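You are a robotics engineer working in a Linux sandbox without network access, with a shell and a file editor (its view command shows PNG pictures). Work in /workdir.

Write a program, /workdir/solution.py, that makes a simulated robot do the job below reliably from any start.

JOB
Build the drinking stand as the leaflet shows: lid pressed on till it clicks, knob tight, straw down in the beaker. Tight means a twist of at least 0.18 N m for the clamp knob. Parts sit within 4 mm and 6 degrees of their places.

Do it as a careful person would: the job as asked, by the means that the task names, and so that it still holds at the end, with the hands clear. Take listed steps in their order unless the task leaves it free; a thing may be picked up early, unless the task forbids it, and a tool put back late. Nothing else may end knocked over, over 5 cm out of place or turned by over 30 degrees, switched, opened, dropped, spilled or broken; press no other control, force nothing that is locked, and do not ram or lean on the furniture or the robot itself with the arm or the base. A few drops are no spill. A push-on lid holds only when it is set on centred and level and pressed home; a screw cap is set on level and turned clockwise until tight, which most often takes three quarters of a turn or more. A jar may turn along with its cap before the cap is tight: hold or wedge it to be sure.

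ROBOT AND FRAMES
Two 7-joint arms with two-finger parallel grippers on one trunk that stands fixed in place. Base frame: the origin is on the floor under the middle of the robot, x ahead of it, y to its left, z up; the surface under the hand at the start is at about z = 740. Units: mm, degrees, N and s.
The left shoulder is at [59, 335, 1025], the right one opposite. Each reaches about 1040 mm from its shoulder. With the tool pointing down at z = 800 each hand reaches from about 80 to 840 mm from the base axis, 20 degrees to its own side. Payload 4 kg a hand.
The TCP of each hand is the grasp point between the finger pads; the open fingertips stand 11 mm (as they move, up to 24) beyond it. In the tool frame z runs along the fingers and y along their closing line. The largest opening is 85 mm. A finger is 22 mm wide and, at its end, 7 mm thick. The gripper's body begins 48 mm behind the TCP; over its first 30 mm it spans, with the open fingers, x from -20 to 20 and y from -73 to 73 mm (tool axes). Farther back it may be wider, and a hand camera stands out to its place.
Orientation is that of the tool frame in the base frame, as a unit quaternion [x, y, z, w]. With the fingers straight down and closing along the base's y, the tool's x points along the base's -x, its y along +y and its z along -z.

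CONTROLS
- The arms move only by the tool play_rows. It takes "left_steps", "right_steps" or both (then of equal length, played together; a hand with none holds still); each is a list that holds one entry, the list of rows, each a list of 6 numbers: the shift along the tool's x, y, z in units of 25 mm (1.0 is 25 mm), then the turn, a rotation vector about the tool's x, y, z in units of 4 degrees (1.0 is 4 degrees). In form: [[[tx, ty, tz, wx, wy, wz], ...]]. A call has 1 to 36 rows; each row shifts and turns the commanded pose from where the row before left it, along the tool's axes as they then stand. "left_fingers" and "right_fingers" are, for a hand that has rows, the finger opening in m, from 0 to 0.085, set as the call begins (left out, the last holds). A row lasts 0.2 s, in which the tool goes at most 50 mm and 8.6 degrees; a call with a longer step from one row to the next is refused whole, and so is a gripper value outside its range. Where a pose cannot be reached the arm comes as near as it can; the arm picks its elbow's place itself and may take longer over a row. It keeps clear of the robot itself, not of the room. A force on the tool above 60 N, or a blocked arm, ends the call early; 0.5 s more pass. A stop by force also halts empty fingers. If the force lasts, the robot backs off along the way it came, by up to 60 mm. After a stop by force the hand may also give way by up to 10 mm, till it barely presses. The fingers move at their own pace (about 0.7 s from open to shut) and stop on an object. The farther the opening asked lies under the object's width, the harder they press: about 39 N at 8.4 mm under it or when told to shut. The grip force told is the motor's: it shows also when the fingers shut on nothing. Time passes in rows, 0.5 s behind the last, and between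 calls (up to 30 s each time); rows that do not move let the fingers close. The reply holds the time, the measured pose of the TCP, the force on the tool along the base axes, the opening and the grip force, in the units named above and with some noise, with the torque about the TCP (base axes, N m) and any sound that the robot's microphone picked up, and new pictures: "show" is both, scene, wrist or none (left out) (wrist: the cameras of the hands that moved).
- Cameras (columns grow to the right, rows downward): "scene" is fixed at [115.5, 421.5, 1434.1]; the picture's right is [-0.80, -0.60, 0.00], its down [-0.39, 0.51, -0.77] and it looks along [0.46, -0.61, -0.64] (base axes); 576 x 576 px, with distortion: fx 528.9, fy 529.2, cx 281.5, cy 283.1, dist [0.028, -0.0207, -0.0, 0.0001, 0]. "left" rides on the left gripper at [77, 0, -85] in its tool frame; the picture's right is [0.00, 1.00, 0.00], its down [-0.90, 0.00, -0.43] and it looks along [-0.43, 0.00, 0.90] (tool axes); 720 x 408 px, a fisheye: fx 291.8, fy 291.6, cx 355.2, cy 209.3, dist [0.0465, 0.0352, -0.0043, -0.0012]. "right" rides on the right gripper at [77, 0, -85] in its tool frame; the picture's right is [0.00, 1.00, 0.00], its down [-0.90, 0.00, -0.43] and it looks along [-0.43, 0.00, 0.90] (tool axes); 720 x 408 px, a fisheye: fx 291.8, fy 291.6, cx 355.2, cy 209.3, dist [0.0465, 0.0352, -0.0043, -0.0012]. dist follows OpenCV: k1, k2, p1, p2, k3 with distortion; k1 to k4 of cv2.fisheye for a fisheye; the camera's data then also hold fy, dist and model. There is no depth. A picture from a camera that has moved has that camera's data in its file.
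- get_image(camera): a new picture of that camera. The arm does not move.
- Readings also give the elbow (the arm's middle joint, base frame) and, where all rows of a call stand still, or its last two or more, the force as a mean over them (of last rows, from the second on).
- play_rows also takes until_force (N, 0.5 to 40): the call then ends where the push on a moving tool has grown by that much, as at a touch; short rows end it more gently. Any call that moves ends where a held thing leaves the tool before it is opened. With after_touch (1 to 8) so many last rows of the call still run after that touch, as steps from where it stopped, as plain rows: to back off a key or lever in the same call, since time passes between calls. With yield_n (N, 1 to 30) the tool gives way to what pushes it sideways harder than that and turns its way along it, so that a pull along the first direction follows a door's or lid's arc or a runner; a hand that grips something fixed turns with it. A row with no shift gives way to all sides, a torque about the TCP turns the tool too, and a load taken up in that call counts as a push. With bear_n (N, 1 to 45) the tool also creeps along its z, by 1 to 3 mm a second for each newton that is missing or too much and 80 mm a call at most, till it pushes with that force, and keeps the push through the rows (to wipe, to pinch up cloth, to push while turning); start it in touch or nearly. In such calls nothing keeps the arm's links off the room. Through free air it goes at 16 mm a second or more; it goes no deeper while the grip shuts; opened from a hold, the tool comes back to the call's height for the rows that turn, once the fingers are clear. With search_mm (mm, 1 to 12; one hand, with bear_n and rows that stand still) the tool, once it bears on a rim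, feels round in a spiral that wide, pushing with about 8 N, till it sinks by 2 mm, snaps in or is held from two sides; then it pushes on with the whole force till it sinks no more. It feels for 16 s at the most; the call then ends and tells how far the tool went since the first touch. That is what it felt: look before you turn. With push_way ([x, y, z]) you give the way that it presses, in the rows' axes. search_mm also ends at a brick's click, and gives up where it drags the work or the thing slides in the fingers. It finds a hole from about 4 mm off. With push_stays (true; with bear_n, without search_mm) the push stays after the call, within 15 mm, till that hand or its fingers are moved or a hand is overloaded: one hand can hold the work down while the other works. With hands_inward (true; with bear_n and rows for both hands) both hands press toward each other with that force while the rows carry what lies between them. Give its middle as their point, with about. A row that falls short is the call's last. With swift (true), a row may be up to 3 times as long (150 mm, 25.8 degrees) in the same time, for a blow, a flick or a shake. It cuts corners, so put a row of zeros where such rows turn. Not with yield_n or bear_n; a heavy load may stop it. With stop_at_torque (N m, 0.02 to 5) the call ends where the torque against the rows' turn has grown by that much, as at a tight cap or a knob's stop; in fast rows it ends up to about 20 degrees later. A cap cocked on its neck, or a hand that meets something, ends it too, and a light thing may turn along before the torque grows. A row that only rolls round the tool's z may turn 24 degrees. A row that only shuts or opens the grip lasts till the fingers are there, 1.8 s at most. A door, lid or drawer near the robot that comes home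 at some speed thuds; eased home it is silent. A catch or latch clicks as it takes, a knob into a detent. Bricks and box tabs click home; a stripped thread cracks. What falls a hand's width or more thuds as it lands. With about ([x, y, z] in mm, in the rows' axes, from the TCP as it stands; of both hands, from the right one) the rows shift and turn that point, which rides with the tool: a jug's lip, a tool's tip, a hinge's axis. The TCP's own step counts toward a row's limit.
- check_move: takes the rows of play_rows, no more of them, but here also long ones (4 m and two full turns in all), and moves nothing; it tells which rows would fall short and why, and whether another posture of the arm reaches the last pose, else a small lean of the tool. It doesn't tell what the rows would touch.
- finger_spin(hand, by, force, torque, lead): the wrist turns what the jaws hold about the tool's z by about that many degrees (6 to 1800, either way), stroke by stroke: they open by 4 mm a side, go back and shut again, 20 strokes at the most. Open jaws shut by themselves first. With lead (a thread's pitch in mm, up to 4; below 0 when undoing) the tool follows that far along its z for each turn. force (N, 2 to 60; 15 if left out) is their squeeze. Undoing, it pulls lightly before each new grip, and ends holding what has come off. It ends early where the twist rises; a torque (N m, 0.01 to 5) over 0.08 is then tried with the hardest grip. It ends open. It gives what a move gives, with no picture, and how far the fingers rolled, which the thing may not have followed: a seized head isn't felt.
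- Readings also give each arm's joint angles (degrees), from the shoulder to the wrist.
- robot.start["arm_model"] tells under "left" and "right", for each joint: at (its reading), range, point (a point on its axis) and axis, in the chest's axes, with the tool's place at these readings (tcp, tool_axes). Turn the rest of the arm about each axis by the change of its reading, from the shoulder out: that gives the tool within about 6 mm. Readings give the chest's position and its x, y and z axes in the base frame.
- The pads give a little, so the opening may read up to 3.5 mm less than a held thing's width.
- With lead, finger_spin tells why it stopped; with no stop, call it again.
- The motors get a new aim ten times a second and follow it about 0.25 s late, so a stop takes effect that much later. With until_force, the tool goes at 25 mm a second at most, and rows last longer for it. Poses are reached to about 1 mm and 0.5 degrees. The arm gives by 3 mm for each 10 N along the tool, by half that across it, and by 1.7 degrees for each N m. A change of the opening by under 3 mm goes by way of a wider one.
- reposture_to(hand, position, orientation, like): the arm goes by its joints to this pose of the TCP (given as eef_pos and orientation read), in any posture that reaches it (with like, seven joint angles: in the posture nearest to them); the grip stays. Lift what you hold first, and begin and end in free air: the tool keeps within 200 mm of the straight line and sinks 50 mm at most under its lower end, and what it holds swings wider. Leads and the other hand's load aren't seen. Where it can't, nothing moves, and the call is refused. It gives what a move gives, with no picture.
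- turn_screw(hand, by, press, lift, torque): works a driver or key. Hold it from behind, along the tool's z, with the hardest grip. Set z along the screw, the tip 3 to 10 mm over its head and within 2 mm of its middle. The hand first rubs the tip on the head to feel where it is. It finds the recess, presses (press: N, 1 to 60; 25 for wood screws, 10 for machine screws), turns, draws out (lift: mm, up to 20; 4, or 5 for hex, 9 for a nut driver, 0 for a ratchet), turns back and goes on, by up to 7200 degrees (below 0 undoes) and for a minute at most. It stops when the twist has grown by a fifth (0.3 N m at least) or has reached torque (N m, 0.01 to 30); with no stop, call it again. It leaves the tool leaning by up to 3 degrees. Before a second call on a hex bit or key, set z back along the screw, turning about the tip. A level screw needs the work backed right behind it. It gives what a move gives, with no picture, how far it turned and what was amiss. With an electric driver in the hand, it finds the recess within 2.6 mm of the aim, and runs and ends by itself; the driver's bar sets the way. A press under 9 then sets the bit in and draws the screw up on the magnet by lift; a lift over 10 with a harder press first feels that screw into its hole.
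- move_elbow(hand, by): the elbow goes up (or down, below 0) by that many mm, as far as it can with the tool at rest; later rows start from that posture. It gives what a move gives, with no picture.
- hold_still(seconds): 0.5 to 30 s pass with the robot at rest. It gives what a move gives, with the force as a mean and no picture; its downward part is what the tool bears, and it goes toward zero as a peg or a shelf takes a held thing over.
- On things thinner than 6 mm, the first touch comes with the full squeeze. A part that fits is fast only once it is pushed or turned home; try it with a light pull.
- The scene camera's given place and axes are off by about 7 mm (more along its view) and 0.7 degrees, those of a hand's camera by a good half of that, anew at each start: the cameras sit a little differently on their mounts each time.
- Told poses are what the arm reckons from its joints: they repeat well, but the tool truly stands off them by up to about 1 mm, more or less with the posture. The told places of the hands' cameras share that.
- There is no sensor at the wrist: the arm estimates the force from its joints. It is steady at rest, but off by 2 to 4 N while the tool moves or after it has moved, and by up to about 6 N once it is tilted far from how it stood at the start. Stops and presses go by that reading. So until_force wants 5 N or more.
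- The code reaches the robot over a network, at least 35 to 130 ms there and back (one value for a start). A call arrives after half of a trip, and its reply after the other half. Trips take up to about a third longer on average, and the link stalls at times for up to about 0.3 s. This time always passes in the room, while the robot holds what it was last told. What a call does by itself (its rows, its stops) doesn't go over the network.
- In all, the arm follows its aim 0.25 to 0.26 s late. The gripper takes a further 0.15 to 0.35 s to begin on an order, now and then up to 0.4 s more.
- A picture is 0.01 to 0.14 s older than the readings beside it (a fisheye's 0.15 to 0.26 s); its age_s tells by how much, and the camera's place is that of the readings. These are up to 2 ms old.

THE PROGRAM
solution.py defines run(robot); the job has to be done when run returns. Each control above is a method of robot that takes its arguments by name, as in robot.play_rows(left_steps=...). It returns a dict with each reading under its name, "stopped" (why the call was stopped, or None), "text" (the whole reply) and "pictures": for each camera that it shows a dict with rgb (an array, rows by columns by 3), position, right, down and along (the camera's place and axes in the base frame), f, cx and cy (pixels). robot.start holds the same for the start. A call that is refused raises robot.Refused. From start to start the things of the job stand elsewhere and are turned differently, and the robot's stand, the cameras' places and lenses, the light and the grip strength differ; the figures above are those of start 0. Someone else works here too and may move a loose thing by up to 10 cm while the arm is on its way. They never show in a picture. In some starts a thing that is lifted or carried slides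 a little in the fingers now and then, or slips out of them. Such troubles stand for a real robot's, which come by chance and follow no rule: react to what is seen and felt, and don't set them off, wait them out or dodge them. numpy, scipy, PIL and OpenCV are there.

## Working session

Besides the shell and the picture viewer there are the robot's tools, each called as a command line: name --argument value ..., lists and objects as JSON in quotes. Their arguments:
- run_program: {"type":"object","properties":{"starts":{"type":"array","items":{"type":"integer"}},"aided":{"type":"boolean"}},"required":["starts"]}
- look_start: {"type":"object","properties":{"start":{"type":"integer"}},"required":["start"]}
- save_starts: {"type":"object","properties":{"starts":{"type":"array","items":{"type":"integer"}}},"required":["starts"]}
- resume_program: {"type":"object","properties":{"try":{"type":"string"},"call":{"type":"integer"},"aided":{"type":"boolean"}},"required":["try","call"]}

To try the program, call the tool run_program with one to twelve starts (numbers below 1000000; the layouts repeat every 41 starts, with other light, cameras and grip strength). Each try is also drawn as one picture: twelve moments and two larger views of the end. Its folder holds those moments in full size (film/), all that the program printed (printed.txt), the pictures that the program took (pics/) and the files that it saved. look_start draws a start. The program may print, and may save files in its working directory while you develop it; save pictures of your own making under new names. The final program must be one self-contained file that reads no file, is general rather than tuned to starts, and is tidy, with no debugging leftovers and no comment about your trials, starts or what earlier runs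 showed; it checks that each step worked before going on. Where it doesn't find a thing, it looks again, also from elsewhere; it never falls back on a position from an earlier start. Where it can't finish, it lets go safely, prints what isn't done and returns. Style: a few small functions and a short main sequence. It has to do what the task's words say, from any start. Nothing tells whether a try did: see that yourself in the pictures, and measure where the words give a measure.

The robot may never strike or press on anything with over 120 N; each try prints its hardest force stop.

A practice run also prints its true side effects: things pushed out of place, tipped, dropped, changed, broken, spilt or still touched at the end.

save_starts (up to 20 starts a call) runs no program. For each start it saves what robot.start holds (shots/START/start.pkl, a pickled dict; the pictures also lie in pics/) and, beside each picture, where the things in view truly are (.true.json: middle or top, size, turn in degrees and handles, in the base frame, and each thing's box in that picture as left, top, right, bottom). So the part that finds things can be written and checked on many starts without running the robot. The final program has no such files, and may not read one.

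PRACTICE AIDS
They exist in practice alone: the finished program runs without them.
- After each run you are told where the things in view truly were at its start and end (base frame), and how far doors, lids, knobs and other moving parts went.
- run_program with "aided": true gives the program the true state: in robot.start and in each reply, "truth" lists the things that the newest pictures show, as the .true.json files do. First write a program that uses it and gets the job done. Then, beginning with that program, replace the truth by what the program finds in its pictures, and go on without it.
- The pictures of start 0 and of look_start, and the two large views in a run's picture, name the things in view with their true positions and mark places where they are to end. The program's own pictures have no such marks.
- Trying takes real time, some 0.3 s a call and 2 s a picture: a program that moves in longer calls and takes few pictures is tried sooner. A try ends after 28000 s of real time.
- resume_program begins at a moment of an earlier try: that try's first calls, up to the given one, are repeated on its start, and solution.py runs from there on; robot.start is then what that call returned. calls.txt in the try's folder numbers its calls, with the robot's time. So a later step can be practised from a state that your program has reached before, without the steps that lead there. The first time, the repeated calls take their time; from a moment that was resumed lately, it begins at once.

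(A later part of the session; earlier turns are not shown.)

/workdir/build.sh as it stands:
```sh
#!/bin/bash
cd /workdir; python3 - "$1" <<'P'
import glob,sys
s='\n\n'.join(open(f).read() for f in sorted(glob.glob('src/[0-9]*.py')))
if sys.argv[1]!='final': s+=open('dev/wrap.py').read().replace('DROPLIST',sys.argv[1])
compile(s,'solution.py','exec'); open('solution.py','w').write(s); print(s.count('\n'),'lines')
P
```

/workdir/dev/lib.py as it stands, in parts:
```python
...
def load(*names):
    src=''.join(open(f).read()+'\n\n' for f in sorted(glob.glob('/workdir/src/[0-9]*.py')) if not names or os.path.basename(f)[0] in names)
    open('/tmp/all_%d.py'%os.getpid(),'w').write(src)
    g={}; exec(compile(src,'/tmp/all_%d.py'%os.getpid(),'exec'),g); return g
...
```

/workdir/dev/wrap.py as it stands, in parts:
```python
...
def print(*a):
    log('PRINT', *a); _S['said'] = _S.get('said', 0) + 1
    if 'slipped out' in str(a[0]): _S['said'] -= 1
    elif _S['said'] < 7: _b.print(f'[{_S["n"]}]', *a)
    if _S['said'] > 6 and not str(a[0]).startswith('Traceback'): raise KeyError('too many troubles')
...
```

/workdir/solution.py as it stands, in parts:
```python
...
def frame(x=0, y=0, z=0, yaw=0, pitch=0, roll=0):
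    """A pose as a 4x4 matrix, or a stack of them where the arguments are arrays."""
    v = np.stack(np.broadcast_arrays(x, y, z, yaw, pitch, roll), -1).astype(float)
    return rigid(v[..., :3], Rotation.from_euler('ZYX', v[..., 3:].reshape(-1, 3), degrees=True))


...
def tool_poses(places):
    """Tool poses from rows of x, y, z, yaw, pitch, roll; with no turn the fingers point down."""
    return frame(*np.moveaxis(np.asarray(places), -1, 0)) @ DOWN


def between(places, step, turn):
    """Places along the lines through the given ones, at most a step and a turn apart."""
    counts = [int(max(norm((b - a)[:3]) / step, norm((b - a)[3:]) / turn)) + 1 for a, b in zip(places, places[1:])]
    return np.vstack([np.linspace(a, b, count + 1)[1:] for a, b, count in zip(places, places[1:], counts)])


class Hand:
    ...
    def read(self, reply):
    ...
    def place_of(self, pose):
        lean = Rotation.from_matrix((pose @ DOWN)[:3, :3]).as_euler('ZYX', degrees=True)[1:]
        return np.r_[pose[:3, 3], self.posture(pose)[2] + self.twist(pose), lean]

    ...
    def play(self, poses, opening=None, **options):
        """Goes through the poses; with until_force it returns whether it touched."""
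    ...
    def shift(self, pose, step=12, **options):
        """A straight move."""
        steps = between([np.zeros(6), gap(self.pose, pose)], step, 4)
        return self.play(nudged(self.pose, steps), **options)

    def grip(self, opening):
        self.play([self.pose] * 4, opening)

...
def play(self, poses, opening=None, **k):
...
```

```bash
cd /workdir; dev/L 037_start54 60 340 'at (left|right)|find|reposture|finger_spin|check|play_rows' 170 | grep -v 'see block' | awk '{ $0=gensub(/([0-9.-]+\/[0-9.]+ )+/,"","g"); print }'
```

```text
[60] PLAN post right cost 15 onto base take [ 724.1 -225.6 878.4 -5.7 -40. -0. ] put [603.8 -39.6 886.4 0.1 -40. 0. ]
[64] see post n165 ERR [0.5 0.8 0.2] yaw -0.5 
[68] see post n126 ERR [0.5 0.9 0.2] yaw -0.1 
[75] see post held n118 ERR [ 1.1 0.4 -0.5] yaw 0.2 slid 0.3
[75] see base n246 ERR [ 0.9 0.2 -0. ] yaw 0.5 
[78] see post held n118 ERR [ 0.6 0.8 -0.3] yaw -0.3 slid 0.3
[78] see base n270 ERR [ 1. 0.8 -0. ] yaw 0.2 
[80] lower post 0.3
[84] see base n295 ERR [ 0.9 0.4 -0. ] yaw -0.1 
[84] seated post True n165 ERR [1. 0.6 0.2] yaw -0.1 rel [ 0. -0. 0. 0. -0. 0.]
[88] PLAN ring left cost 49 onto None take [562.1 326.9 767.7 145. -0. 0. ] put [ 422.2 -213.3 767.7 120.3 0. 0. ]
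[92] see ring n338 ERR [ 0.6 0.4 -0. ] yaw 0.1 
[96] see ring n332 ERR [ 0.6 0.5 -0. ] yaw 0.1 
[103] see ring held n228 ERR [-0.1 -0. -1.1] yaw 0.1 slid 2.1
[106] see ring held n228 ERR [ 0.4 0. -1.3] yaw -0.5 tilt1 slid 0.0
[108] lower ring -1.5
[112] see ring n338 ERR [ 0.2 -0.2 -0. ] yaw 0.5 
[116] PLAN ring right cost 35 onto post take [ 427.1 -220.9 767.8 -239.5 -30. -0. ] put [ 610.9 -76.3 811.8 -270.1 -30. 0. ]
[120] see ring n328 ERR [-0.3 0.6 -0. ] yaw 0.2 
[124] see ring n302 ERR [-0.7 0.7 -0. ] yaw 0.2 
[131] see ring held n217 ERR [0.3 1.2 0.4] yaw 0.3 slid 0.3
[131] see post n89 ERR [0.1 0.7 0.2] yaw -0.6 
[131] see base n52 ERR [ 0.9 0.4 -0. ] yaw -0.1 
[134] see ring held n217 ERR [-0.2 0.8 0.5] yaw 0.3 slid 0.1
[134] see post n62 ERR [-0.1 0.7 0.2] yaw -0.8 
[134] see base n79 ERR [ 0.9 0.4 -0. ] yaw -0.1 
[136] lower ring -0.0
[140] see base n224 ERR [-0.1 0.5 -0. ] yaw 0.0 
[140] seated ring True n299 ERR [-0.2 1.2 2. ] yaw 0.4 tilt3 rel [-0.4 -0.6 -0. 0. -0. -0.6]
[144] PLAN spacer right cost 7 onto post take [ 594.6 57.8 830.2 -144.4 10. -0. ] put [608.8 -40.9 890.2 -90.6 10. -0. ]
[148] see spacer n207 ERR [-0.7 1.1 -0. ] yaw 0.2 
[152] see spacer n173 ERR [-0.2 1.2 -0. ] yaw 0.1 
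[159] see spacer held n125 ERR [-0.4 1. -0.6] yaw 0.6 slid 0.1
[159] see post n86 ERR [-0.3 0.6 0.2] yaw -0.4 
[159] see base n190 ERR [ 0.1 0.4 -0. ] yaw -0.1 
[162] see spacer held n125 ERR [-0.1 0.5 -0.3] yaw -0.0 slid 0.1
[162] see post n80 ERR [-0.3 0.4 0.2] yaw -0.4 
[162] see base n196 ERR [ 0. 0.5 -0. ] yaw -0.1 
[164] lower spacer -0.1
[168] see base n274 ERR [ 0.1 0.5 -0. ] yaw -0.1 
[168] seated spacer True n125 ERR [-0.2 1. -0. ] yaw 0.6 rel [ 0.7 -0.4 -0. 0. -0. -1.4]
[172] PLAN beaker right cost 9 onto base take [ 427.2 145. 841.8 -106.9 -0. -0. ] put [ 610.1 -117.3 853.8 -120.1 0. -0. ]
[176] see beaker n244 ERR [-0.7 -0.2 -0. ] 
[180] see beaker n245 ERR [-0.7 0.1 -0. ] 
[187] see beaker held n180 ERR [-0.1 -0.2 -1.9] slid 2.0
[187] see base n197 ERR [ 0.1 -0.2 -0. ] yaw 0.2 
[190] see beaker held n180 ERR [-0.6 0.1 -1.3] tilt1 slid 0.1
[190] see base n193 ERR [ 0.1 -0.2 -0. ] yaw 0.2 
[192] lower beaker -1.3
[196] see base n188 ERR [ 0.1 -0.5 -0. ] yaw 0.2 
[196] seated beaker True n218 ERR [ 0.4 0.6 -0. ] rel [-0.8 0.2 -0. 0. -0. 0. ]
[200] PLAN lid right cost 23 onto beaker take [ 590.3 159.4 780.6 -135.8 10. 0. ] put [ 607.1 -119.3 897.6 -149.8 10. 0. ]
[204] see lid n185 ERR [-0.5 0.3 0.2] 
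[208] see lid n166 ERR [-0.4 0.5 0.2] 
[215] see lid held n148 ERR [ 0.7 0.6 -0.5] tilt1 slid 0.7
[215] see beaker n118 ERR [-0. 0.7 -0. ] 
[215] see base n186 ERR [-0.2 -0.2 -0. ] yaw 0.1 
[218] see lid held n148 ERR [0.1 0.9 0.3] slid 2.7
[218] see beaker n78 ERR [ 0.4 1. -0. ] 
[218] see base n186 ERR [ 0.1 0.2 -0. ] yaw 0.2 
[220] lower lid 2.6
[229] see base n187 ERR [-0.3 0. -0. ] yaw 0.1 
[229] seated lid True n187 ERR [ 0.4 0.8 -0.8] rel [-0.6 1.7 0. 0. -0. 0. ]
[233] PLAN guide right cost 17 onto post take [ 456.8 -520.7 767.7 -189.4 0. 0. ] put [ 608.5 -73.1 927.7 -271.3 -0. -0. ]
[237] see guide n254 ERR [ 0.1 0.4 -0. ] yaw -0.2 
[241] see guide n244 ERR [ 0.2 0.6 -0. ] yaw -0.2 
[248] see guide held n147 ERR [0. 1.3 0.6] yaw -0.4 slid 0.6
[248] see post n0 ERR [-0.3 0.2 0.2] yaw -0.4 
[248] see base n146 ERR [ 0.1 0.3 -0. ] yaw -0.1 
[251] see guide held n147 ERR [ 0.3 0.6 -0.1] yaw 0.1 slid 0.8
[251] see post n0 ERR [-0.3 -0.1 0.2] yaw -0.3 
[251] see base n147 ERR [ 0.1 0. -0. ] yaw -0.0 
[253] lower guide -0.3
[257] see base n170 ERR [ 0.1 0.4 -0. ] yaw 0.0 
[257] seated guide True n237 ERR [0.4 1.3 1. ] yaw -0.4 tilt3 rel [ 0. 0.2 0. 0. -0. -1.4]
[261] PLAN knob right cost 1 onto post take [ 556.1 -537.7 772.4 -173.9 10. 0. ] put [ 608.9 -41.1 954.4 -121.3 10. 0. ]
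[265] see knob n65 ERR [0.2 0.8 0.2] 
[269] see knob n66 ERR [0.6 0.6 0.2] 
[276] see knob held n48 ERR [-0.8 -0.1 -2. ] slid 2.1
[276] see post n63 ERR [-0.5 0.2 0.2] yaw 0.2 
[276] see base n266 ERR [-0.2 0.6 -0. ] yaw 0.3 
[279] see knob held n48 ERR [-0.6 0.1 -1.8] tilt1 slid 0.1
[279] see post n42 ERR [-0.3 -0.2 0.2] yaw 0.3 
[279] see base n260 ERR [-0.1 0.5 -0. ] yaw 0.2 
[281] lower knob -1.4
[285] see base n264 ERR [ 0.7 0.4 -0. ] yaw 0.1 
[285] seated knob True n64 ERR [ 0.4 -0.1 0.2] rel [ 0.7 -0.2 -0. 0. -0. 0. ]
[292] see base n273 ERR [ 0.3 0.8 -0. ] yaw 0.2 
[310] PLAN straw right cost 3 onto guide take [ 722.4 -299. 961.5 -154.7 11.3 -1.2] put [ 607.2 -117.9 973.6 -151.2 10. 0. ]
[314] see straw n118 ERR [-0.4 0.2 -1.3] tilt2 
[318] see straw n122 ERR [-0.4 -0.1 -1.3] tilt2 
[325] see straw held n105 ERR [-0.8 -0.5 -1.4] slid 0.6
[325] see guide n195 ERR [-0.6 -0.3 -0. ] yaw -0.7 
[325] see base n220 ERR [-0.5 0.1 -0. ] yaw -0.1 
[328] see straw held n105 ERR [-1.1 -0.1 -1.3] slid 0.1
[328] see guide n192 ERR [ 0.1 -0. -0. ] yaw -0.5 
[328] see base n219 ERR [ 0.1 0.3 -0. ] yaw -0.1 
[330] lower straw -0.3
[334] see base n212 ERR [ 0.4 0.3 -0. ] yaw -0.0 
[334] seated straw True n62 ERR [-0.2 0.1 -0.3] rel [0.2 1.4 0. 0. 0.1 0. ]
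```

```bash
cd /workdir; cat > /tmp/y.py <<'E'
import pickle,sys,numpy as np
for run in sys.argv[1:]:
    R=pickle.load(open(f'/workdir/runs/{run}/pics.pkl','rb')); last=None; print(run)
    for r in R:
        T=r['truth']; on=[n for n in ('post','ring','guide','beaker') if r['things'][n][1]=='base' and n in T]
        if 'base' not in T or not on: continue
        c=np.array(T['base']['centre'])
        s=' '.join(f"{n[:2]} {int(T[n]['centre'][0]-c[0])},{(T[n]['yaw']+45)%90-45 if n!='beaker' else int(T[n]['centre'][1]-c[1]+28)}" for n in on)+f" base {T['base']['yaw']}"
        if s!=last: print('  ',r['n'],r['held'],s)
        last=s
E
python3 /tmp/y.py 037_start54 037_start48 037_start45 037_start63 036_start67
```

```text
037_start54
   84 None po 0,0.0 base -90.0
   140 None po 0,-1.0 ri -1,-1.0 base -90.0
   168 None po 0,-1.0 ri -2,-1.0 base -90.0
   196 None po 0,-1.0 ri -1,-1.0 be 0,0 base -90.0
   229 None po 0,-1.0 ri 0,0.0 be 1,0 base -90.0
   257 None po 0,-1.0 ri 0,0.0 gu -1,-1.0 be 1,0 base -90.0
   314 None po 0,2.0 ri 3,3.0 gu 1,1.0 be 3,0 base -90.0
   334 None po 0,2.0 ri 3,3.0 gu 1,2.0 be 3,0 base -90.0
037_start48
   86 None po 0,0.0 base -90.0
   114 None po 0,0.0 ri 1,0.0 base -90.0
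   142 None po 0,0.0 ri 0,0.0 base -90.0
   170 None po 0,0.0 ri 0,0.0 be 1,0 base -90.0
   232 None po 0,0.0 ri 0,0.0 gu 0,0.0 be 1,0 base -90.0
   289 None po 0,0.0 ri 2,2.0 gu 1,0.0 be 0,0 base -90.0
   309 None po 0,1.0 ri 2,3.0 gu 1,1.0 be 1,0 base -90.0
037_start45
   86 None po 0,0.0 base -90.0
   115 None po 0,0.0 ri 0,0.0 base -90.0
   143 None po 0,1.0 ri 1,1.0 base -90.0
   171 None po 0,1.0 ri 1,1.0 be 0,1 base -90.0
   204 None po 0,1.0 ri 1,1.0 be 1,1 base -90.0
   232 None po 0,0.0 ri 1,0.0 gu 0,0.0 be 1,1 base -90.0
   260 None po 0,0.0 ri 0,0.0 gu 0,0.0 be 1,1 base -90.0
   289 None po 0,1.0 ri 2,2.0 gu 1,1.0 be 1,0 base -90.0
037_start63
   84 None po 0,0.0 base -90.0
   140 None po 0,0.0 ri 0,0.0 base -90.0
   196 None po 0,0.0 ri 0,0.0 be 0,-1 base -90.0
   262 None po 0,0.0 ri 0,0.0 gu 0,0.0 be 0,-1 base -90.0
   323 None po 0,1.0 ri 2,2.0 gu 1,1.0 be 1,-1 base -90.0
036_start67
   84 None po 0,0.0 base -90.0
   143 None po 0,0.0 ri 0,0.0 base -90.0
   207 None po 0,0.0 ri 0,0.0 be 0,0 base -90.0
   240 None po 0,0.0 ri 0,0.0 be 0,-1 base -90.0
   268 None po 0,0.0 ri 0,0.0 gu 0,0.0 be 0,-1 base -90.0
   325 None po 0,1.0 ri 2,2.0 gu 1,1.0 be 0,-1 base -90.0
   345 None po 0,2.0 ri 2,2.0 gu 1,1.0 be 1,0 base -90.0
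```

```bash
cd /workdir; cat > /tmp/y2.py <<'E'
import pickle,glob,numpy as np
for f in sorted(glob.glob('/workdir/runs/0[23]*/pics.pkl')):
    R=pickle.load(open(f,'rb')); T={}
    if R[-1]['things']['straw'][1]!='base': continue
    for r in R[-3:]: T.update(r['truth'])
    if not all(n in T for n in('base','post','ring','guide','beaker','lid','straw')): continue
    c=np.array(T['base']['centre'])
    print(f[14:25],' '.join(f"{n[:2]} {int(T[n]['centre'][0]-c[0]):2d},{int(T[n]['centre'][1]-c[1]-o):2d}"+(f" {(T[n]['yaw']+45)%90-45:2.0f}°" if o!=-28 else '') for n,o in (('post',50),('ring',1),('guide',13),('beaker',-28),('straw',-28))))
E
python3 /tmp/y2.py; dev/L 037_start54 286 310 'at (left|right)|find' 260
```

```text
020_start0/ po  0, 0  0° ri  1, 0  1° gu  0, 0  0° be  0, 0 st  1, 0
020_start1/ po  0, 0  0° ri  0, 0  0° gu  0, 0  0° be -1,-1 st  0, 0
020_start5/ po  0, 0  0° ri  0, 0  0° gu  1, 0  0° be -1, 0 st -1, 0
020_start6/ po  0, 0 -1° ri  0, 0 -1° gu  0, 0 -1° be -1, 0 st -2, 0
020_start7/ po  0, 0 -1° ri -1, 0 -1° gu -1, 0 -1° be -2, 1 st -2, 0
020_start8/ po  0, 0 -1° ri -1, 0 -1° gu  0, 0 -1° be -2, 0 st -2, 1
022_start14 po  0, 0  0° ri  2, 0  2° gu  0, 0  0° be  1,-1 st  0,-1
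022_start15 po  0, 0  0° ri  1, 0  2° gu  0, 0  0° be  0,-1 st  1, 0
023_start10 po  0, 0 -1° ri  0, 0  0° gu -1, 0 -1° be -1,-1 st -1, 0
023_start11 po  0, 0 -2° ri -2, 0 -2° gu -1,-1 -2° be -2,-2 st -2,-1
023_start12 po  0, 0  1° ri  1, 0  1° gu  1, 0  1° be  0, 0 st  0, 0
023_start16 po  0, 0  1° ri  1, 0  1° gu  1, 0  1° be  0,-1 st  1, 0
023_start17 po  0, 0  1° ri  2, 0  2° gu  0, 0  1° be  1, 0 st  2,-1
023_start18 po  0, 0 -1° ri  0, 0 -1° gu -1, 0 -1° be -1,-1 st -1,-1
023_start19 po  0, 0 -1° ri  0, 0 -1° gu  0, 0 -1° be -1, 0 st -2,-1
023_start9/ po  0, 0  1° ri -1, 0 -1° gu  0, 0  0° be -2, 1 st -1, 0
024_start10 po  0, 0  0° ri  1, 0  1° gu  0, 0  0° be  0, 0 st  1, 0
024_start11 po  0, 0  2° ri  2, 0  2° gu  1, 0  2° be  2,-1 st  2,-1
024_start41 po  0, 0  0° ri  0, 0  0° gu  0, 0  0° be -1, 0 st -1,-1
024_start42 po  0, 0 -1° ri -1, 0 -1° gu -1, 0 -1° be -2, 1 st -2, 1
024_start43 po  0, 0  1° ri  1, 0  1° gu  1, 0  1° be  0, 0 st  0,-1
024_start44 po  0, 0 -1° ri -1, 0 -1° gu -1, 0 -1° be -1,-1 st -2,-1
024_start45 po  0, 0  0° ri  1, 0  0° gu  0, 0  0° be -1, 0 st -1, 0
024_start46 po  0, 0  0° ri  1, 0  1° gu  0, 0  0° be  0, 0 st -1,-1
024_start47 po  0, 0  1° ri  1, 0  1° gu  1, 0  0° be  0, 0 st  0,-1
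024_start59 po  0, 0  1° ri  1, 0  1° gu  1, 0  1° be  0,-1 st  1,-1
025_start48 po  0, 0  1° ri  2, 0  2° gu  1, 0  1° be  1,-1 st  1,-1
026_start51 po  0, 0  1° ri  3, 0  3° gu  1, 0  1° be  2,-1 st  1,-1
026_start52 po  0, 0  0° ri  0, 0  0° gu  0, 0  0° be -2, 0 st -1, 0
026_start54 po  0, 0  1° ri  1, 0  1° gu  1, 0  1° be  0, 0 st  0, 0
026_start56 po  0, 0  2° ri  2, 0  2° gu  1, 0  2° be  1, 0 st  2, 0
026_start57 po  0, 0  0° ri  0, 0  0° gu  0, 0  0° be -1,-1 st -1,-1
026_start58 po  0, 0  2° ri  2, 0  3° gu  1, 0  1° be  1, 0 st  2, 0
026_start60 po  0, 0  0° ri  1, 0  1° gu  0, 0  0° be  1,-1 st  0,-1
026_start82 po  0, 0  0° ri  1, 0  1° gu  1, 0  0° be -1, 0 st  0, 0
026_start83 po  0, 0  0° ri  1, 0  1° gu  0, 0  0° be  0, 0 st  0, 0
027_start55 po  0, 0  0° ri  1, 0  0° gu  0, 0  0° be -1,-1 st -1,-1
027_start84 po  0, 0 -1° ri  0, 0  0° gu  0, 0 -1° be -1,-1 st -1, 0
027_start85 po  0, 0  0° ri  0, 0  0° gu  0, 0  0° be -1, 0 st  0, 0
027_start86 po  0, 0  0° ri  0, 0  0° gu  0, 0  0° be -2,-1 st -1, 0
027_start87 po  0, 0  0° ri  0, 0  0° gu  0, 0  0° be -1,-1 st -1,-1
027_start88 po  0, 0  0° ri  1, 0  1° gu  0, 0  0° be  0,-1 st -1,-1
027_start89 po  0, 0  1° ri  2, 0  2° gu  1, 0  1° be  1,-1 st  1,-1
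027_start90 po  0, 0  1° ri  1, 0  1° gu  1, 0  1° be -1, 0 st  0,-1
027_start91 po  0, 0  1° ri  2, 0  2° gu  1, 0  1° be  1, 1 st  1, 1
027_start92 po  0, 0  0° ri  0, 0  0° gu  0, 0  0° be -1, 0 st -1,-1
029_start94 po  0, 0 -1° ri  0, 0  0° gu -1, 0 -1° be  0, 0 st -1, 1
029_start95 po  0, 0  0° ri  1, 0  2° gu  0, 0  0° be  0, 1 st  1, 1
029_start96 po  0, 0  1° ri  1, 0  1° gu  1, 0  0° be  0,-1 st  0, 0
029_start97 po  0, 0  0° ri  1, 0  1° gu  0, 0  0° be  1,-1 st  1,-1
029_start98 po  0, 0  0° ri  0, 0  0° gu  0, 0  0° be -2,-1 st -1, 0
032_start22 po  0, 0  1° ri  1, 0  2° gu  0, 0  1° be  0, 0 st  1,-1
032_start26 po  0, 0  0° ri  0, 0  0° gu  0, 0  0° be -1, 0 st  0,-1
036_start61 po  0, 0  0° ri  0, 0  0° gu  0, 0  0° be -2,-1 st -1,-1
036_start62 po  0, 0  1° ri  1, 0  0° gu  1, 0  1° be  0,-1 st  0,-1
036_start63 po  0, 0  0° ri  1, 0  1° gu  1, 0  0° be  0,-1 st  0, 0
036_start67 po  0, 0  2° ri  2, 0  2° gu  1, 0  1° be  1, 0 st  2, 0
037_start45 po  0, 0  1° ri  2, 0  2° gu  1, 0  1° be  1, 0 st  0,-1
037_start48 po  0, 0  1° ri  2, 0  3° gu  1, 0  1° be  1, 0 st  1,-1
037_start54 po  0, 0  2° ri  3, 0  3° gu  1, 0  2° be  3, 0 st  2, 0
037_start61 po  0, 0  0° ri  0, 0  0° gu  0, 0 -1° be -1, 0 st -1,-1
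037_start62 po  0, 0  0° ri  1, 0  1° gu  0, 0  0° be  0,-1 st  0,-1
037_start63 po  0, 0  1° ri  2, 0  2° gu  1, 0  1° be  1,-1 st  1, 0
[288] reposture_to right [ 350.2 -470. 1099.9] op 56.8 F [2.3, -0.6, 0.3] []
[292] see base 1.17/0.76 0.73/0.32 0.79/0.37 n273 ERR [ 0.3 0.8 -0. ] yaw 0.2 
[294] finger_spin right [609.4 -40. 953.8] op 49.7 F [1.3, -1.1, 0.5] ['fingers rolled: 720.0', 'strokes: 6']
[297] finger_spin right [609.3 -39.9 952.4] op 49.7 F [0.3, -2.5, 0.1] ['fingers rolled: 720.0', 'strokes: 5']
[300] finger_spin right [610.2 -39.1 949.8] op 50.8 F [-1.0, -2.7, 0.1] ['fingers rolled: 720.0', 'strokes: 5']
[303] finger_spin right [609.9 -40.2 950.2] op 50.4 F [0.0, -1.5, -0.9] the twist at the wrist rose to the torque asked for ['fingers rolled: 21.0', 'strokes: 2', 'stopped: the twist at the wrist rose to the torque asked for']
[309] reposture_to right [ 350.3 -469.8 1099.9] op 56.4 F [0.5, 1.2, 0.4] []
[310] PLAN straw right cost 3 onto guide take [ 722.4 -299. 961.5 -154.7 11.3 -1.2] put [ 607.2 -117.9 973.6 -151.2 10. 0. ]
```

```bash
cd /workdir; ./build.sh final; rm -rf dev/src_038; cp -r src dev/src_038; cp solution.py dev/solution_038.py; grep -n -i -E 'truth|open\(|pickle|debug' solution.py
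```

```text
1237 lines
```

run_program --starts '[30,31,32,33,34,35,36,37,38,39,40]' --aided false

```text
start 30: the program ran to its end; ended at 688 s after 323 calls; force stops 0; side effects: none; picture: runs/038_start30/film.png
truly, at the start (base frame, mm): square post middle [711.0, -303.0, 831.0], turned -91.0 degrees; beaker ring middle [539.0, 67.0, 748.0], turned 93.0 degrees; spacer tube middle [664.0, 50.0, 790.0], turned -119.0 degrees; slim beaker middle [761.0, 155.0, 796.0], turned 160.0 degrees; straw guide middle [508.0, -318.0, 748.0], turned 29.0 degrees; steel straw middle [709.0, -371.0, 857.0], turned -91.0 degrees; beaker lid middle [579.0, 195.0, 752.0], turned -40.0 degrees; clamp knob middle [539.0, -520.0, 752.0], turned -170.0 degrees; stand base middle [610.0, -140.0, 759.0], turned -90.0 degrees; parts block middle [710.0, -333.0, 755.0], turned -91.0 degrees
truly, at the end (base frame, mm): square post middle [610.0, -90.0, 839.0], turned -179.0 degrees; beaker ring middle [612.0, -139.0, 792.0], turned -87.0 degrees; spacer tube middle [610.0, -90.0, 850.0], turned -88.0 degrees; slim beaker middle [611.0, -167.0, 808.0], turned 134.0 degrees; straw guide middle [611.0, -127.0, 908.0], turned -89.0 degrees; steel straw middle [611.0, -168.0, 868.0], turned -91.0 degrees; beaker lid middle [611.0, -167.0, 870.0], turned -45.0 degrees; clamp knob middle [610.0, -90.0, 928.0], turned 163.0 degrees

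start 31: the program ran to its end; ended at 681 s after 307 calls; force stops 0; side effects: none; picture: runs/038_start31/film.png
truly, at the start (base frame, mm): square post middle [512.0, -155.0, 831.0], turned -115.0 degrees; beaker ring middle [434.0, 231.0, 748.0], turned -37.0 degrees; spacer tube middle [578.0, 204.0, 790.0], turned -108.0 degrees; slim beaker middle [393.0, 372.0, 796.0], turned -179.0 degrees; straw guide middle [411.0, -24.0, 748.0], turned -127.0 degrees; steel straw middle [482.0, -216.0, 857.0], turned -115.0 degrees; beaker lid middle [501.0, 405.0, 752.0], turned -58.0 degrees; clamp knob middle [359.0, -324.0, 752.0], turned -169.0 degrees; parts block middle [499.0, -182.0, 755.0], turned -115.0 degrees; stand base middle [560.0, 10.0, 759.0], turned -90.0 degrees; leaflet middle [764.0, 193.0, 873.0], turned -89.0 degrees
truly, at the end (base frame, mm): square post middle [560.0, 60.0, 839.0], turned -88.0 degrees; beaker ring middle [562.0, 11.0, 792.0], turned -89.0 degrees; spacer tube middle [560.0, 60.0, 850.0], turned -179.0 degrees; slim beaker middle [561.0, -18.0, 808.0], turned 166.0 degrees; straw guide middle [561.0, 23.0, 908.0], turned -88.0 degrees; steel straw middle [562.0, -19.0, 869.0], turned -122.0 degrees; beaker lid middle [561.0, -18.0, 870.0], turned -83.0 degrees; clamp knob middle [560.0, 60.0, 928.0], turned 112.0 degrees

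start 32: the program ran to its end; ended at 685 s after 320 calls; force stops 0; side effects: none; picture: runs/038_start32/film.png
truly, at the start (base frame, mm): square post middle [727.0, -330.0, 831.0], turned -77.0 degrees; beaker ring middle [492.0, 96.0, 748.0], turned 88.0 degrees; spacer tube middle [610.0, 72.0, 790.0], turned -85.0 degrees; slim beaker middle [455.0, 283.0, 796.0], turned 78.0 degrees; straw guide middle [455.0, -225.0, 748.0], turned -46.0 degrees; steel straw middle [741.0, -397.0, 857.0], turned -77.0 degrees; beaker lid middle [640.0, 191.0, 752.0], turned -157.0 degrees; clamp knob middle [446.0, -356.0, 752.0], turned -31.0 degrees; parts block middle [733.0, -360.0, 755.0], turned -77.0 degrees; stand base middle [610.0, -90.0, 759.0], turned -90.0 degrees
truly, at the end (base frame, mm): square post middle [610.0, -40.0, 840.0], turned 90.0 degrees; beaker ring middle [609.0, -89.0, 792.0], turned -92.0 degrees; spacer tube middle [611.0, -40.0, 850.0], turned -90.0 degrees; slim beaker middle [608.0, -119.0, 808.0], turned 64.0 degrees; straw guide middle [610.0, -77.0, 908.0], turned -90.0 degrees; steel straw middle [608.0, -119.0, 869.0], turned -58.0 degrees; beaker lid middle [608.0, -119.0, 870.0], turned -159.0 degrees; clamp knob middle [610.0, -40.0, 928.0], turned -53.0 degrees
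Trouble: the beaker is not where it was.

start 33: the program ran to its end; ended at 672 s after 305 calls; force stops 0; side effects: none; picture: runs/038_start33/film.png
truly, at the start (base frame, mm): square post middle [737.0, -339.0, 831.0], turned -111.0 degrees; beaker ring middle [480.0, 129.0, 748.0], turned -163.0 degrees; spacer tube middle [667.0, 7.0, 790.0], turned -104.0 degrees; slim beaker middle [467.0, -112.0, 796.0], turned -121.0 degrees; straw guide middle [507.0, -286.0, 748.0], turned 9.0 degrees; steel straw middle [712.0, -403.0, 857.0], turned -110.0 degrees; beaker lid middle [753.0, 75.0, 752.0], turned 9.0 degrees; clamp knob middle [616.0, -289.0, 752.0], turned -150.0 degrees; stand base middle [610.0, -140.0, 759.0], turned -90.0 degrees; parts block middle [727.0, -367.0, 755.0], turned -111.0 degrees
truly, at the end (base frame, mm): square post middle [610.0, -90.0, 839.0], turned -89.0 degrees; beaker ring middle [611.0, -139.0, 792.0], turned -89.0 degrees; spacer tube middle [610.0, -90.0, 850.0], turned -89.0 degrees; slim beaker middle [610.0, -168.0, 808.0], turned -136.0 degrees; straw guide middle [611.0, -127.0, 908.0], turned -89.0 degrees; steel straw middle [610.0, -168.0, 868.0], turned -121.0 degrees; beaker lid middle [610.0, -168.0, 870.0], turned 3.0 degrees; clamp knob middle [610.0, -90.0, 928.0], turned -176.0 degrees

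start 34: the program ran to its end; ended at 683 s after 310 calls; force stops 0; side effects: none; picture: runs/038_start34/film.png
truly, at the start (base frame, mm): square post middle [707.0, -438.0, 831.0], turned -81.0 degrees; beaker ring middle [561.0, 114.0, 748.0], turned -38.0 degrees; spacer tube middle [611.0, -36.0, 790.0], turned -54.0 degrees; slim beaker middle [481.0, -96.0, 796.0], turned -171.0 degrees; straw guide middle [492.0, -314.0, 748.0], turned 87.0 degrees; steel straw middle [717.0, -505.0, 857.0], turned -81.0 degrees; beaker lid middle [580.0, 332.0, 752.0], turned -12.0 degrees; clamp knob middle [545.0, -493.0, 752.0], turned -154.0 degrees; stand base middle [610.0, -190.0, 759.0], turned -90.0 degrees; parts block middle [712.0, -468.0, 755.0], turned -81.0 degrees
truly, at the end (base frame, mm): square post middle [610.0, -140.0, 839.0], turned 0.0 degrees; beaker ring middle [611.0, -189.0, 792.0], turned -88.0 degrees; spacer tube middle [610.0, -140.0, 850.0], turned -89.0 degrees; slim beaker middle [610.0, -218.0, 808.0], turned 174.0 degrees; straw guide middle [610.0, -177.0, 908.0], turned -90.0 degrees; steel straw middle [610.0, -219.0, 869.0], turned -31.0 degrees; beaker lid middle [610.0, -218.0, 870.0], turned -45.0 degrees; clamp knob middle [610.0, -140.0, 928.0], turned -173.0 degrees; tomato pizza slice middle [520.0, 670.0, 763.0], turned -87.0 degrees

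start 35: the program ran to its end; ended at 747 s after 351 calls; force stops 0; side effects: none; picture: runs/038_start35/film.png
truly, at the start (base frame, mm): square post middle [567.0, -312.0, 831.0], turned -52.0 degrees; beaker ring middle [512.0, 314.0, 748.0], turned 161.0 degrees; spacer tube middle [580.0, 85.0, 790.0], turned -111.0 degrees; slim beaker middle [411.0, 201.0, 796.0], turned 105.0 degrees; straw guide middle [419.0, -354.0, 748.0], turned 49.0 degrees; steel straw middle [607.0, -366.0, 857.0], turned -52.0 degrees; beaker lid middle [332.0, 371.0, 752.0], turned -30.0 degrees; clamp knob middle [361.0, -215.0, 752.0], turned 18.0 degrees; leaflet middle [785.0, 106.0, 873.0], turned -101.0 degrees; stand base middle [510.0, -40.0, 759.0], turned -90.0 degrees; parts block middle [585.0, -335.0, 755.0], turned -52.0 degrees
truly, at the end (base frame, mm): square post middle [510.0, 10.0, 839.0], turned 90.0 degrees; beaker ring middle [511.0, -39.0, 792.0], turned -89.0 degrees; spacer tube middle [510.0, 10.0, 850.0], turned -90.0 degrees; slim beaker middle [510.0, -68.0, 808.0], turned 94.0 degrees; straw guide middle [510.0, -27.0, 908.0], turned -90.0 degrees; steel straw middle [509.0, -68.0, 868.0], turned -91.0 degrees; beaker lid middle [510.0, -68.0, 870.0], turned 44.0 degrees; clamp knob middle [510.0, 10.0, 928.0], turned -15.0 degrees; parts block middle [585.0, -335.0, 755.0], turned -52.0 degrees
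Trouble: the guide is not where it was.

start 36: the program ran to its end; ended at 713 s after 315 calls; force stops 0; side effects: none; picture: runs/038_start36/film.png
truly, at the start (base frame, mm): square post middle [647.0, -357.0, 831.0], turned -87.0 degrees; beaker ring middle [345.0, 12.0, 748.0], turned -78.0 degrees; spacer tube middle [716.0, -54.0, 790.0], turned -107.0 degrees; slim beaker middle [428.0, 143.0, 796.0], turned -154.0 degrees; straw guide middle [474.0, -575.0, 748.0], turned -12.0 degrees; steel straw middle [650.0, -425.0, 857.0], turned -87.0 degrees; beaker lid middle [534.0, 180.0, 752.0], turned 65.0 degrees; clamp knob middle [562.0, -443.0, 752.0], turned 177.0 degrees; parts block middle [649.0, -387.0, 755.0], turned -87.0 degrees; stand base middle [510.0, -140.0, 759.0], turned -90.0 degrees
truly, at the end (base frame, mm): square post middle [510.0, -90.0, 839.0], turned -89.0 degrees; beaker ring middle [512.0, -139.0, 792.0], turned -88.0 degrees; spacer tube middle [510.0, -90.0, 850.0], turned -178.0 degrees; slim beaker middle [511.0, -169.0, 808.0], turned -164.0 degrees; straw guide middle [511.0, -127.0, 908.0], turned -90.0 degrees; steel straw middle [511.0, -168.0, 868.0], turned -90.0 degrees; beaker lid middle [511.0, -169.0, 870.0], turned 52.0 degrees; clamp knob middle [510.0, -90.0, 928.0], turned 157.0 degrees; tomato pizza slice middle [420.0, 720.0, 763.0], turned -87.0 degrees; serving board middle [470.0, 720.0, 746.0], turned -90.0 degrees
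Trouble: the ring is not where it was.

start 37: the program ran to its end; ended at 808 s after 402 calls; force stops 0; side effects: none; picture: runs/038_start37/film.png
truly, at the start (base frame, mm): square post middle [669.0, -230.0, 831.0], turned -74.0 degrees; beaker ring middle [465.0, 62.0, 748.0], turned -63.0 degrees; spacer tube middle [722.0, 102.0, 790.0], turned -68.0 degrees; slim beaker middle [603.0, 187.0, 796.0], turned -54.0 degrees; straw guide middle [521.0, -178.0, 748.0], turned 27.0 degrees; steel straw middle [686.0, -296.0, 857.0], turned -74.0 degrees; beaker lid middle [666.0, 472.0, 752.0], turned 120.0 degrees; clamp knob middle [704.0, -122.0, 752.0], turned -115.0 degrees; stand base middle [610.0, 10.0, 759.0], turned -90.0 degrees; parts block middle [677.0, -259.0, 755.0], turned -74.0 degrees
truly, at the end (base frame, mm): square post middle [610.0, 60.0, 839.0], turned 91.0 degrees; beaker ring middle [612.0, 10.0, 792.0], turned -87.0 degrees; spacer tube middle [610.0, 60.0, 850.0], turned -89.0 degrees; slim beaker middle [611.0, -19.0, 808.0], turned -86.0 degrees; straw guide middle [611.0, 22.0, 908.0], turned -89.0 degrees; steel straw middle [611.0, -19.0, 869.0], turned -60.0 degrees; beaker lid middle [611.0, -19.0, 870.0], turned 82.0 degrees; clamp knob middle [610.0, 60.0, 928.0], turned -171.0 degrees

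start 38: the program ran to its end; ended at 737 s after 347 calls; force stops 0; side effects: none; picture: runs/038_start38/film.png
truly, at the start (base frame, mm): square post middle [674.0, -439.0, 831.0], turned -127.0 degrees; beaker ring middle [374.0, 103.0, 748.0], turned -118.0 degrees; spacer tube middle [499.0, -1.0, 790.0], turned -52.0 degrees; slim beaker middle [384.0, -49.0, 796.0], turned -158.0 degrees; straw guide middle [347.0, -432.0, 748.0], turned -97.0 degrees; steel straw middle [632.0, -492.0, 857.0], turned -127.0 degrees; beaker lid middle [562.0, 170.0, 752.0], turned -171.0 degrees; clamp knob middle [369.0, -198.0, 752.0], turned 95.0 degrees; parts block middle [655.0, -463.0, 755.0], turned -127.0 degrees; stand base middle [510.0, -190.0, 759.0], turned -90.0 degrees; leaflet middle [793.0, -94.0, 873.0], turned -91.0 degrees
truly, at the end (base frame, mm): square post middle [510.0, -140.0, 839.0], turned -90.0 degrees; beaker ring middle [511.0, -189.0, 792.0], turned -89.0 degrees; spacer tube middle [510.0, -140.0, 850.0], turned 1.0 degrees; slim beaker middle [510.0, -217.0, 808.0], turned -144.0 degrees; straw guide middle [510.0, -177.0, 908.0], turned -90.0 degrees; steel straw middle [509.0, -217.0, 868.0], turned -119.0 degrees; beaker lid middle [510.0, -217.0, 870.0], turned -158.0 degrees; clamp knob middle [510.0, -140.0, 928.0], turned 75.0 degrees; serving board middle [470.0, 670.0, 746.0], turned -90.0 degrees; pesto pizza slice middle [520.0, 670.0, 763.0], turned -94.0 degrees
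Trouble: the lid is not where it was.

start 39: the program ran to its end; ended at 675 s after 310 calls; force stops 0; side effects: none; picture: runs/038_start39/film.png
truly, at the start (base frame, mm): square post middle [507.0, -450.0, 831.0], turned -97.0 degrees; beaker ring middle [451.0, -4.0, 748.0], turned 76.0 degrees; spacer tube middle [565.0, -32.0, 790.0], turned -94.0 degrees; slim beaker middle [430.0, -157.0, 796.0], turned -154.0 degrees; straw guide middle [628.0, -371.0, 748.0], turned 37.0 degrees; steel straw middle [498.0, -517.0, 857.0], turned -96.0 degrees; beaker lid middle [546.0, 178.0, 752.0], turned 12.0 degrees; clamp knob middle [681.0, -519.0, 752.0], turned -171.0 degrees; parts block middle [504.0, -480.0, 755.0], turned -97.0 degrees; stand base middle [560.0, -190.0, 759.0], turned -90.0 degrees; leaflet middle [832.0, -194.0, 873.0], turned -78.0 degrees
truly, at the end (base frame, mm): square post middle [560.0, -140.0, 839.0], turned -89.0 degrees; beaker ring middle [562.0, -189.0, 792.0], turned -87.0 degrees; spacer tube middle [560.0, -140.0, 850.0], turned -88.0 degrees; slim beaker middle [561.0, -218.0, 808.0], turned -155.0 degrees; straw guide middle [561.0, -177.0, 908.0], turned -89.0 degrees; steel straw middle [561.0, -218.0, 868.0], turned -120.0 degrees; beaker lid middle [561.0, -218.0, 870.0], turned -9.0 degrees; clamp knob middle [560.0, -140.0, 928.0], turned -157.0 degrees; parts block middle [504.0, -480.0, 755.0], turned -97.0 degrees; tomato pizza slice middle [470.0, 670.0, 763.0], turned -87.0 degrees; serving board middle [520.0, 670.0, 746.0], turned -90.0 degrees; pesto pizza slice middle [570.0, 670.0, 763.0], turned -94.0 degrees

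start 40: the program ran to its end; ended at 703 s after 310 calls; force stops 0; side effects: none; picture: runs/038_start40/film.png
truly, at the start (base frame, mm): square post middle [550.0, -258.0, 831.0], turned -51.0 degrees; beaker ring middle [363.0, 112.0, 748.0], turned -141.0 degrees; spacer tube middle [564.0, 196.0, 790.0], turned -120.0 degrees; slim beaker middle [463.0, 280.0, 796.0], turned -148.0 degrees; straw guide middle [334.0, -456.0, 748.0], turned -50.0 degrees; steel straw middle [593.0, -312.0, 857.0], turned -51.0 degrees; beaker lid middle [559.0, 324.0, 752.0], turned 90.0 degrees; clamp knob middle [597.0, -452.0, 752.0], turned 133.0 degrees; parts block middle [569.0, -282.0, 755.0], turned -51.0 degrees; stand base middle [510.0, -40.0, 759.0], turned -90.0 degrees; leaflet middle [770.0, 93.0, 873.0], turned -98.0 degrees
truly, at the end (base frame, mm): square post middle [510.0, 10.0, 839.0], turned -90.0 degrees; beaker ring middle [511.0, -39.0, 792.0], turned -89.0 degrees; spacer tube middle [510.0, 10.0, 850.0], turned 180.0 degrees; slim beaker middle [510.0, -69.0, 808.0], turned -176.0 degrees; straw guide middle [510.0, -27.0, 908.0], turned -91.0 degrees; steel straw middle [509.0, -69.0, 868.0], turned -30.0 degrees; beaker lid middle [510.0, -69.0, 870.0], turned 50.0 degrees; clamp knob middle [510.0, 10.0, 928.0], turned 146.0 degrees
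```

View /workdir/runs/038_start37/film.png

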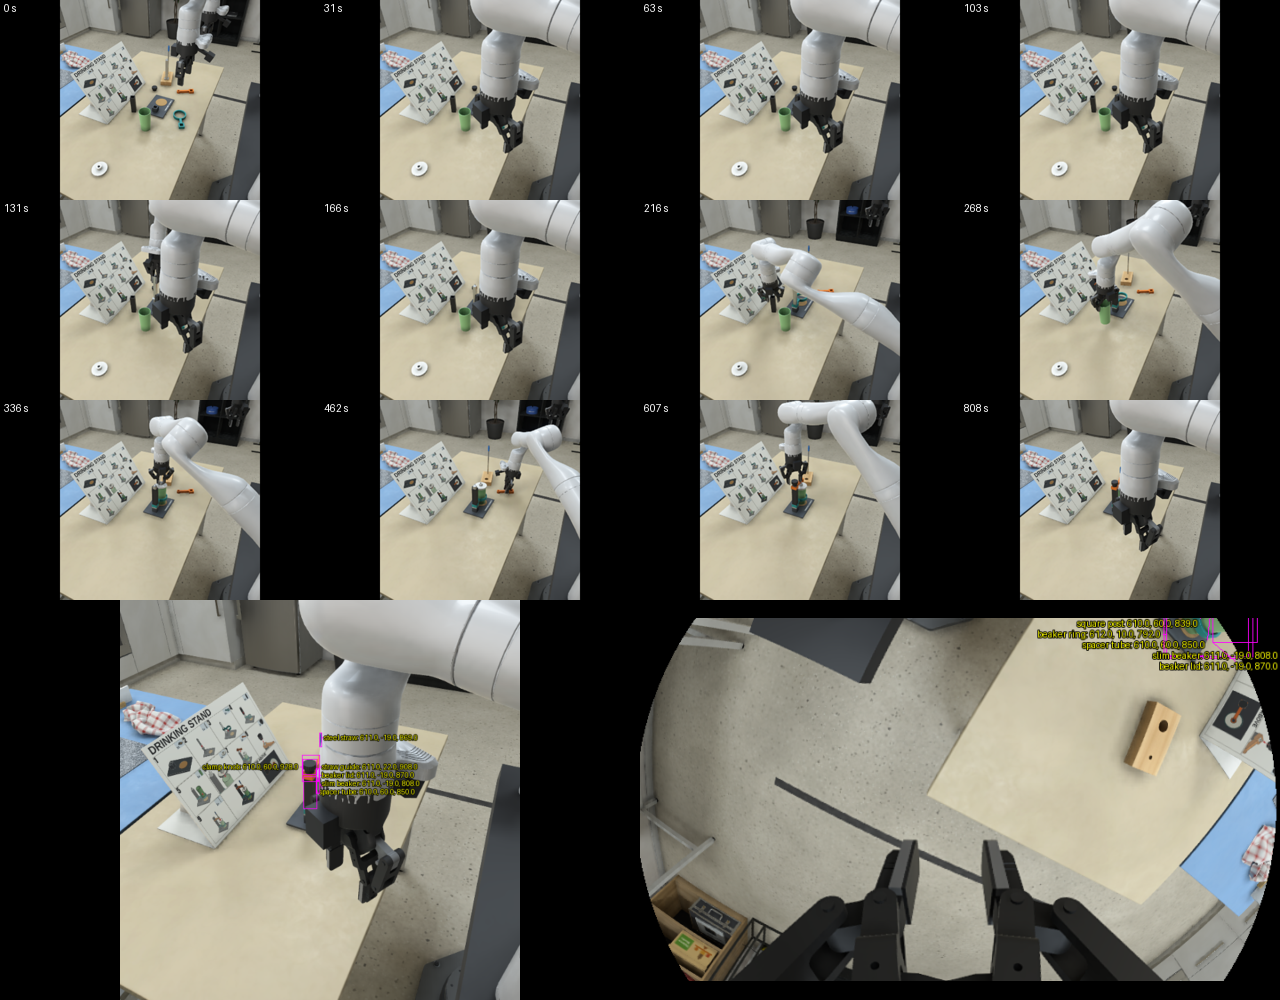

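```bash
cd /workdir; for s in 30 31 32 33 34 35 36 37 38 39 40; do echo $s $(grep -c finger_spin runs/038_start$s/calls.txt) $(grep -c '' runs/038_start$s/calls.txt) $(cat runs/038_start$s/printed.txt); done; tail -32 runs/038_start40/calls.txt | head -12; grep -h finger_spin runs/037_*/log.txt | grep stopped | cut -c1-170; grep -h snap runs/037_*/log.txt | cut -c1-150
```

```text
30 4 323
31 4 307
32 4 320 Trouble: the beaker is not where it was.
33 4 305
34 4 310
35 4 351 Trouble: the guide is not where it was.
36 4 315 Trouble: the ring is not where it was.
37 4 402
38 4 347 Trouble: the lid is not where it was.
39 4 310
40 4 310
279 649.8 s play_rows
280 650.0 s check_move
281 651.8 s play_rows
282 657.3 s reposture_to
283 658.4 s check_move
284 658.5 s check_move
285 661.5 s play_rows
286 662.8 s hold_still
287 662.9 s get_image
288 663.9 s play_rows
289 667.1 s play_rows
290 668.4 s hold_still
[278] finger_spin right [ 609.4 -140.7  949.3] op 49.6 F [-1.2, -0.3, -0.9] the twist at the wrist rose to the torque asked for ['fingers rolled: 38.0', 'strokes: 2', 'st
[278] finger_spin right [ 659.9 -139.8  951.1] op 49.5 F [-0.4, 0.2, -0.6] the twist at the wrist rose to the torque asked for ['fingers rolled: 32.0', 'strokes: 2', 'sto
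[303] finger_spin right [609.9 -40.2 950.2] op 50.4 F [0.0, -1.5, -0.9] the twist at the wrist rose to the torque asked for ['fingers rolled: 21.0', 'strokes: 2', 'stoppe
[400] finger_spin right [659.9 -89.3 950.3] op 50.0 F [0.0, -1.8, -0.8] the twist at the wrist rose to the torque asked for ['fingers rolled: 27.0', 'strokes: 2', 'stoppe
[314] finger_spin left [660.4  60.2 950.4] op 50.4 F [1.9, 0.0, -1.0] the twist at the wrist rose to the torque asked for ['fingers rolled: 37.0', 'strokes: 2', 'stopped:
[308] finger_spin left [659.9  60.6 950.3] op 50.5 F [0.5, 0.3, -0.5] the twist at the wrist rose to the torque asked for ['fingers rolled: 21.0', 'strokes: 2', 'stopped:
[200] play_rows right [ 609.8 -216.5  897.9] op 21.1 F [-2.2, 0.0, 14.8]  ['heard: snap']
[200] play_rows right [ 655.1 -206.5  896.8] op 21.4 F [-0.5, -2.2, 11.0]  ['heard: snap']
[225] play_rows right [ 608.6 -118.6  897.2] op 21.6 F [-0.3, -0.7, 15.1]  ['heard: snap']
[322] play_rows right [ 659.4 -167.4  897.9] op 22.1 F [-2.4, -1.4, 11.2]  ['heard: snap']
[239] play_rows left [659.3 -16.5 897.2] op 21.2 F [-0.1, 2.6, 11.2]  ['heard: snap']
[225] play_rows left [659.6 -16.8 897.4] op 21.7 F [-1.4, 2.6, 10.4]  ['heard: snap']
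```

```bash
cd /workdir; awk '$1>165 && $1<330' runs/038_start37/calls.txt | awk '{printf "%s:%s ", $1, substr($4,1,1)}'; echo; ls runs/038_start37/pics | grep png | tail -52 | tr '\n' ' '
python3 - <<'E'
s=open('/workdir/dev/solution_038.py').read()
s+='''

def run(robot):
    r = robot.get_image(camera='scene')
    start = dict(robot.start)
    def true(name):
        for cam in ('right', 'scene'):
            for t in robot.get_image(camera=cam).get('truth') or []:
                if t['name'] == name: return t['centre'], t['yaw']
    class H(Hand):
        def __init__(self):
            self.robot, self.side, self.sign, self.held, self.gape = robot, 'right', -1, None, 85
            self.shoulder = np.array([60, -333, 1025.]); self.read(robot.hold_still(seconds=.5))
    h = H()
    goal = [510, 10, 1060, -180, 0, 0]
    h.play(tool_poses(between([h.place_of(h.pose), np.array([510, -200, 1100, -150, 0, 0.]), np.array(goal, float)], 30, 7)), 60)
    h.play([tool_poses([510, 10, 1060, a, 0, 0]) for a in np.linspace(-180, -90, 14)])
    h.shift(tool_poses([510, 10, 950, -90, 0, 0]))
    print('knob before', true('clamp knob'), 'post', true('square post'))
    h.grip(0); t0 = np.array(robot.hold_still(seconds=1)['right_ft_torque'])
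    for i in range(14):
        robot.play_rows(right_steps=[[[0, 0, 0, 0, 0, .25]]]); r = robot.hold_still(seconds=.6)
        tz = (np.array(r['right_ft_torque']) - t0)[2]
        print(i + 1, 'deg, twist', round(tz, 2), 'knob', true('clamp knob')[1], 'post', true('square post')[1])
        if abs(tz) > .26: break
    h.read(r); h.grip(60); h.shift(frame(z=110) @ h.pose)
'''
open('/workdir/solution.py','w').write(s)
E
```

```text
166:g 167:c 168:p 169:r 170:c 171:c 172:p 173:h 174:g 175:p 176:p 177:h 178:g 179:p 180:p 181:p 182:c 183:p 184:h 185:g 186:p 187:h 188:g 189:p 190:p 191:p 192:p 193:p 194:p 195:p 196:p 197:p 198:p 199:p 200:p 201:p 202:p 203:p 204:h 205:g 206:p 207:h 208:g 209:p 210:p 211:p 212:p 213:p 214:p 215:p 216:p 217:p 218:p 219:p 220:p 221:p 222:p 223:p 224:h 225:g 226:p 227:h 228:g 229:p 230:h 231:g 232:p 233:p 234:p 235:p 236:p 237:p 238:p 239:p 240:p 241:p 242:p 243:p 244:p 245:p 246:p 247:h 248:g 249:p 250:h 251:g 252:p 253:h 254:g 255:p 256:p 257:p 258:p 259:p 260:p 261:p 262:p 263:p 264:p 265:p 266:p 267:p 268:p 269:p 270:h 271:g 272:p 273:h 274:g 275:p 276:h 277:g 278:p 279:p 280:p 281:p 282:p 283:p 284:p 285:p 286:p 287:p 288:p 289:p 290:p 291:p 292:p 293:h 294:g 295:c 296:p 297:r 298:c 299:c 300:p 301:h 302:g 303:p 304:p 305:h 306:g 307:p 308:p 309:p 310:c 311:p 312:h 313:g 314:p 315:h 316:g 317:p 318:p 319:p 320:p 321:h 322:g 323:c 324:p 325:r 326:c 327:c 328:p 329:h 
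077_right.png 082_right.png 091_right.png 094_right.png 101_right.png 111_right.png 115_right.png 123_right.png 127_right.png 134_right.png 143_left.png 148_left.png 155_left.png 159_left.png 166_left.png 175_left.png 179_left.png 187_left.png 190_left.png 197_left.png 206_left.png 210_left.png 218_left.png 221_left.png 239_left.png 242_left.png 260_left.png 263_left.png 266_left.png 284_left.png 287_left.png 291_left.png 308_left.png 312_left.png 315_left.png 333_left.png 341_left.png 346_left.png 353_left.png 356_left.png 362_left.png 371_right.png 375_right.png 383_right.png 386_right.png 392_right.png 399_left.png 425_right.png 430_right.png 437_right.png 440_right.png 446_right.png 
```

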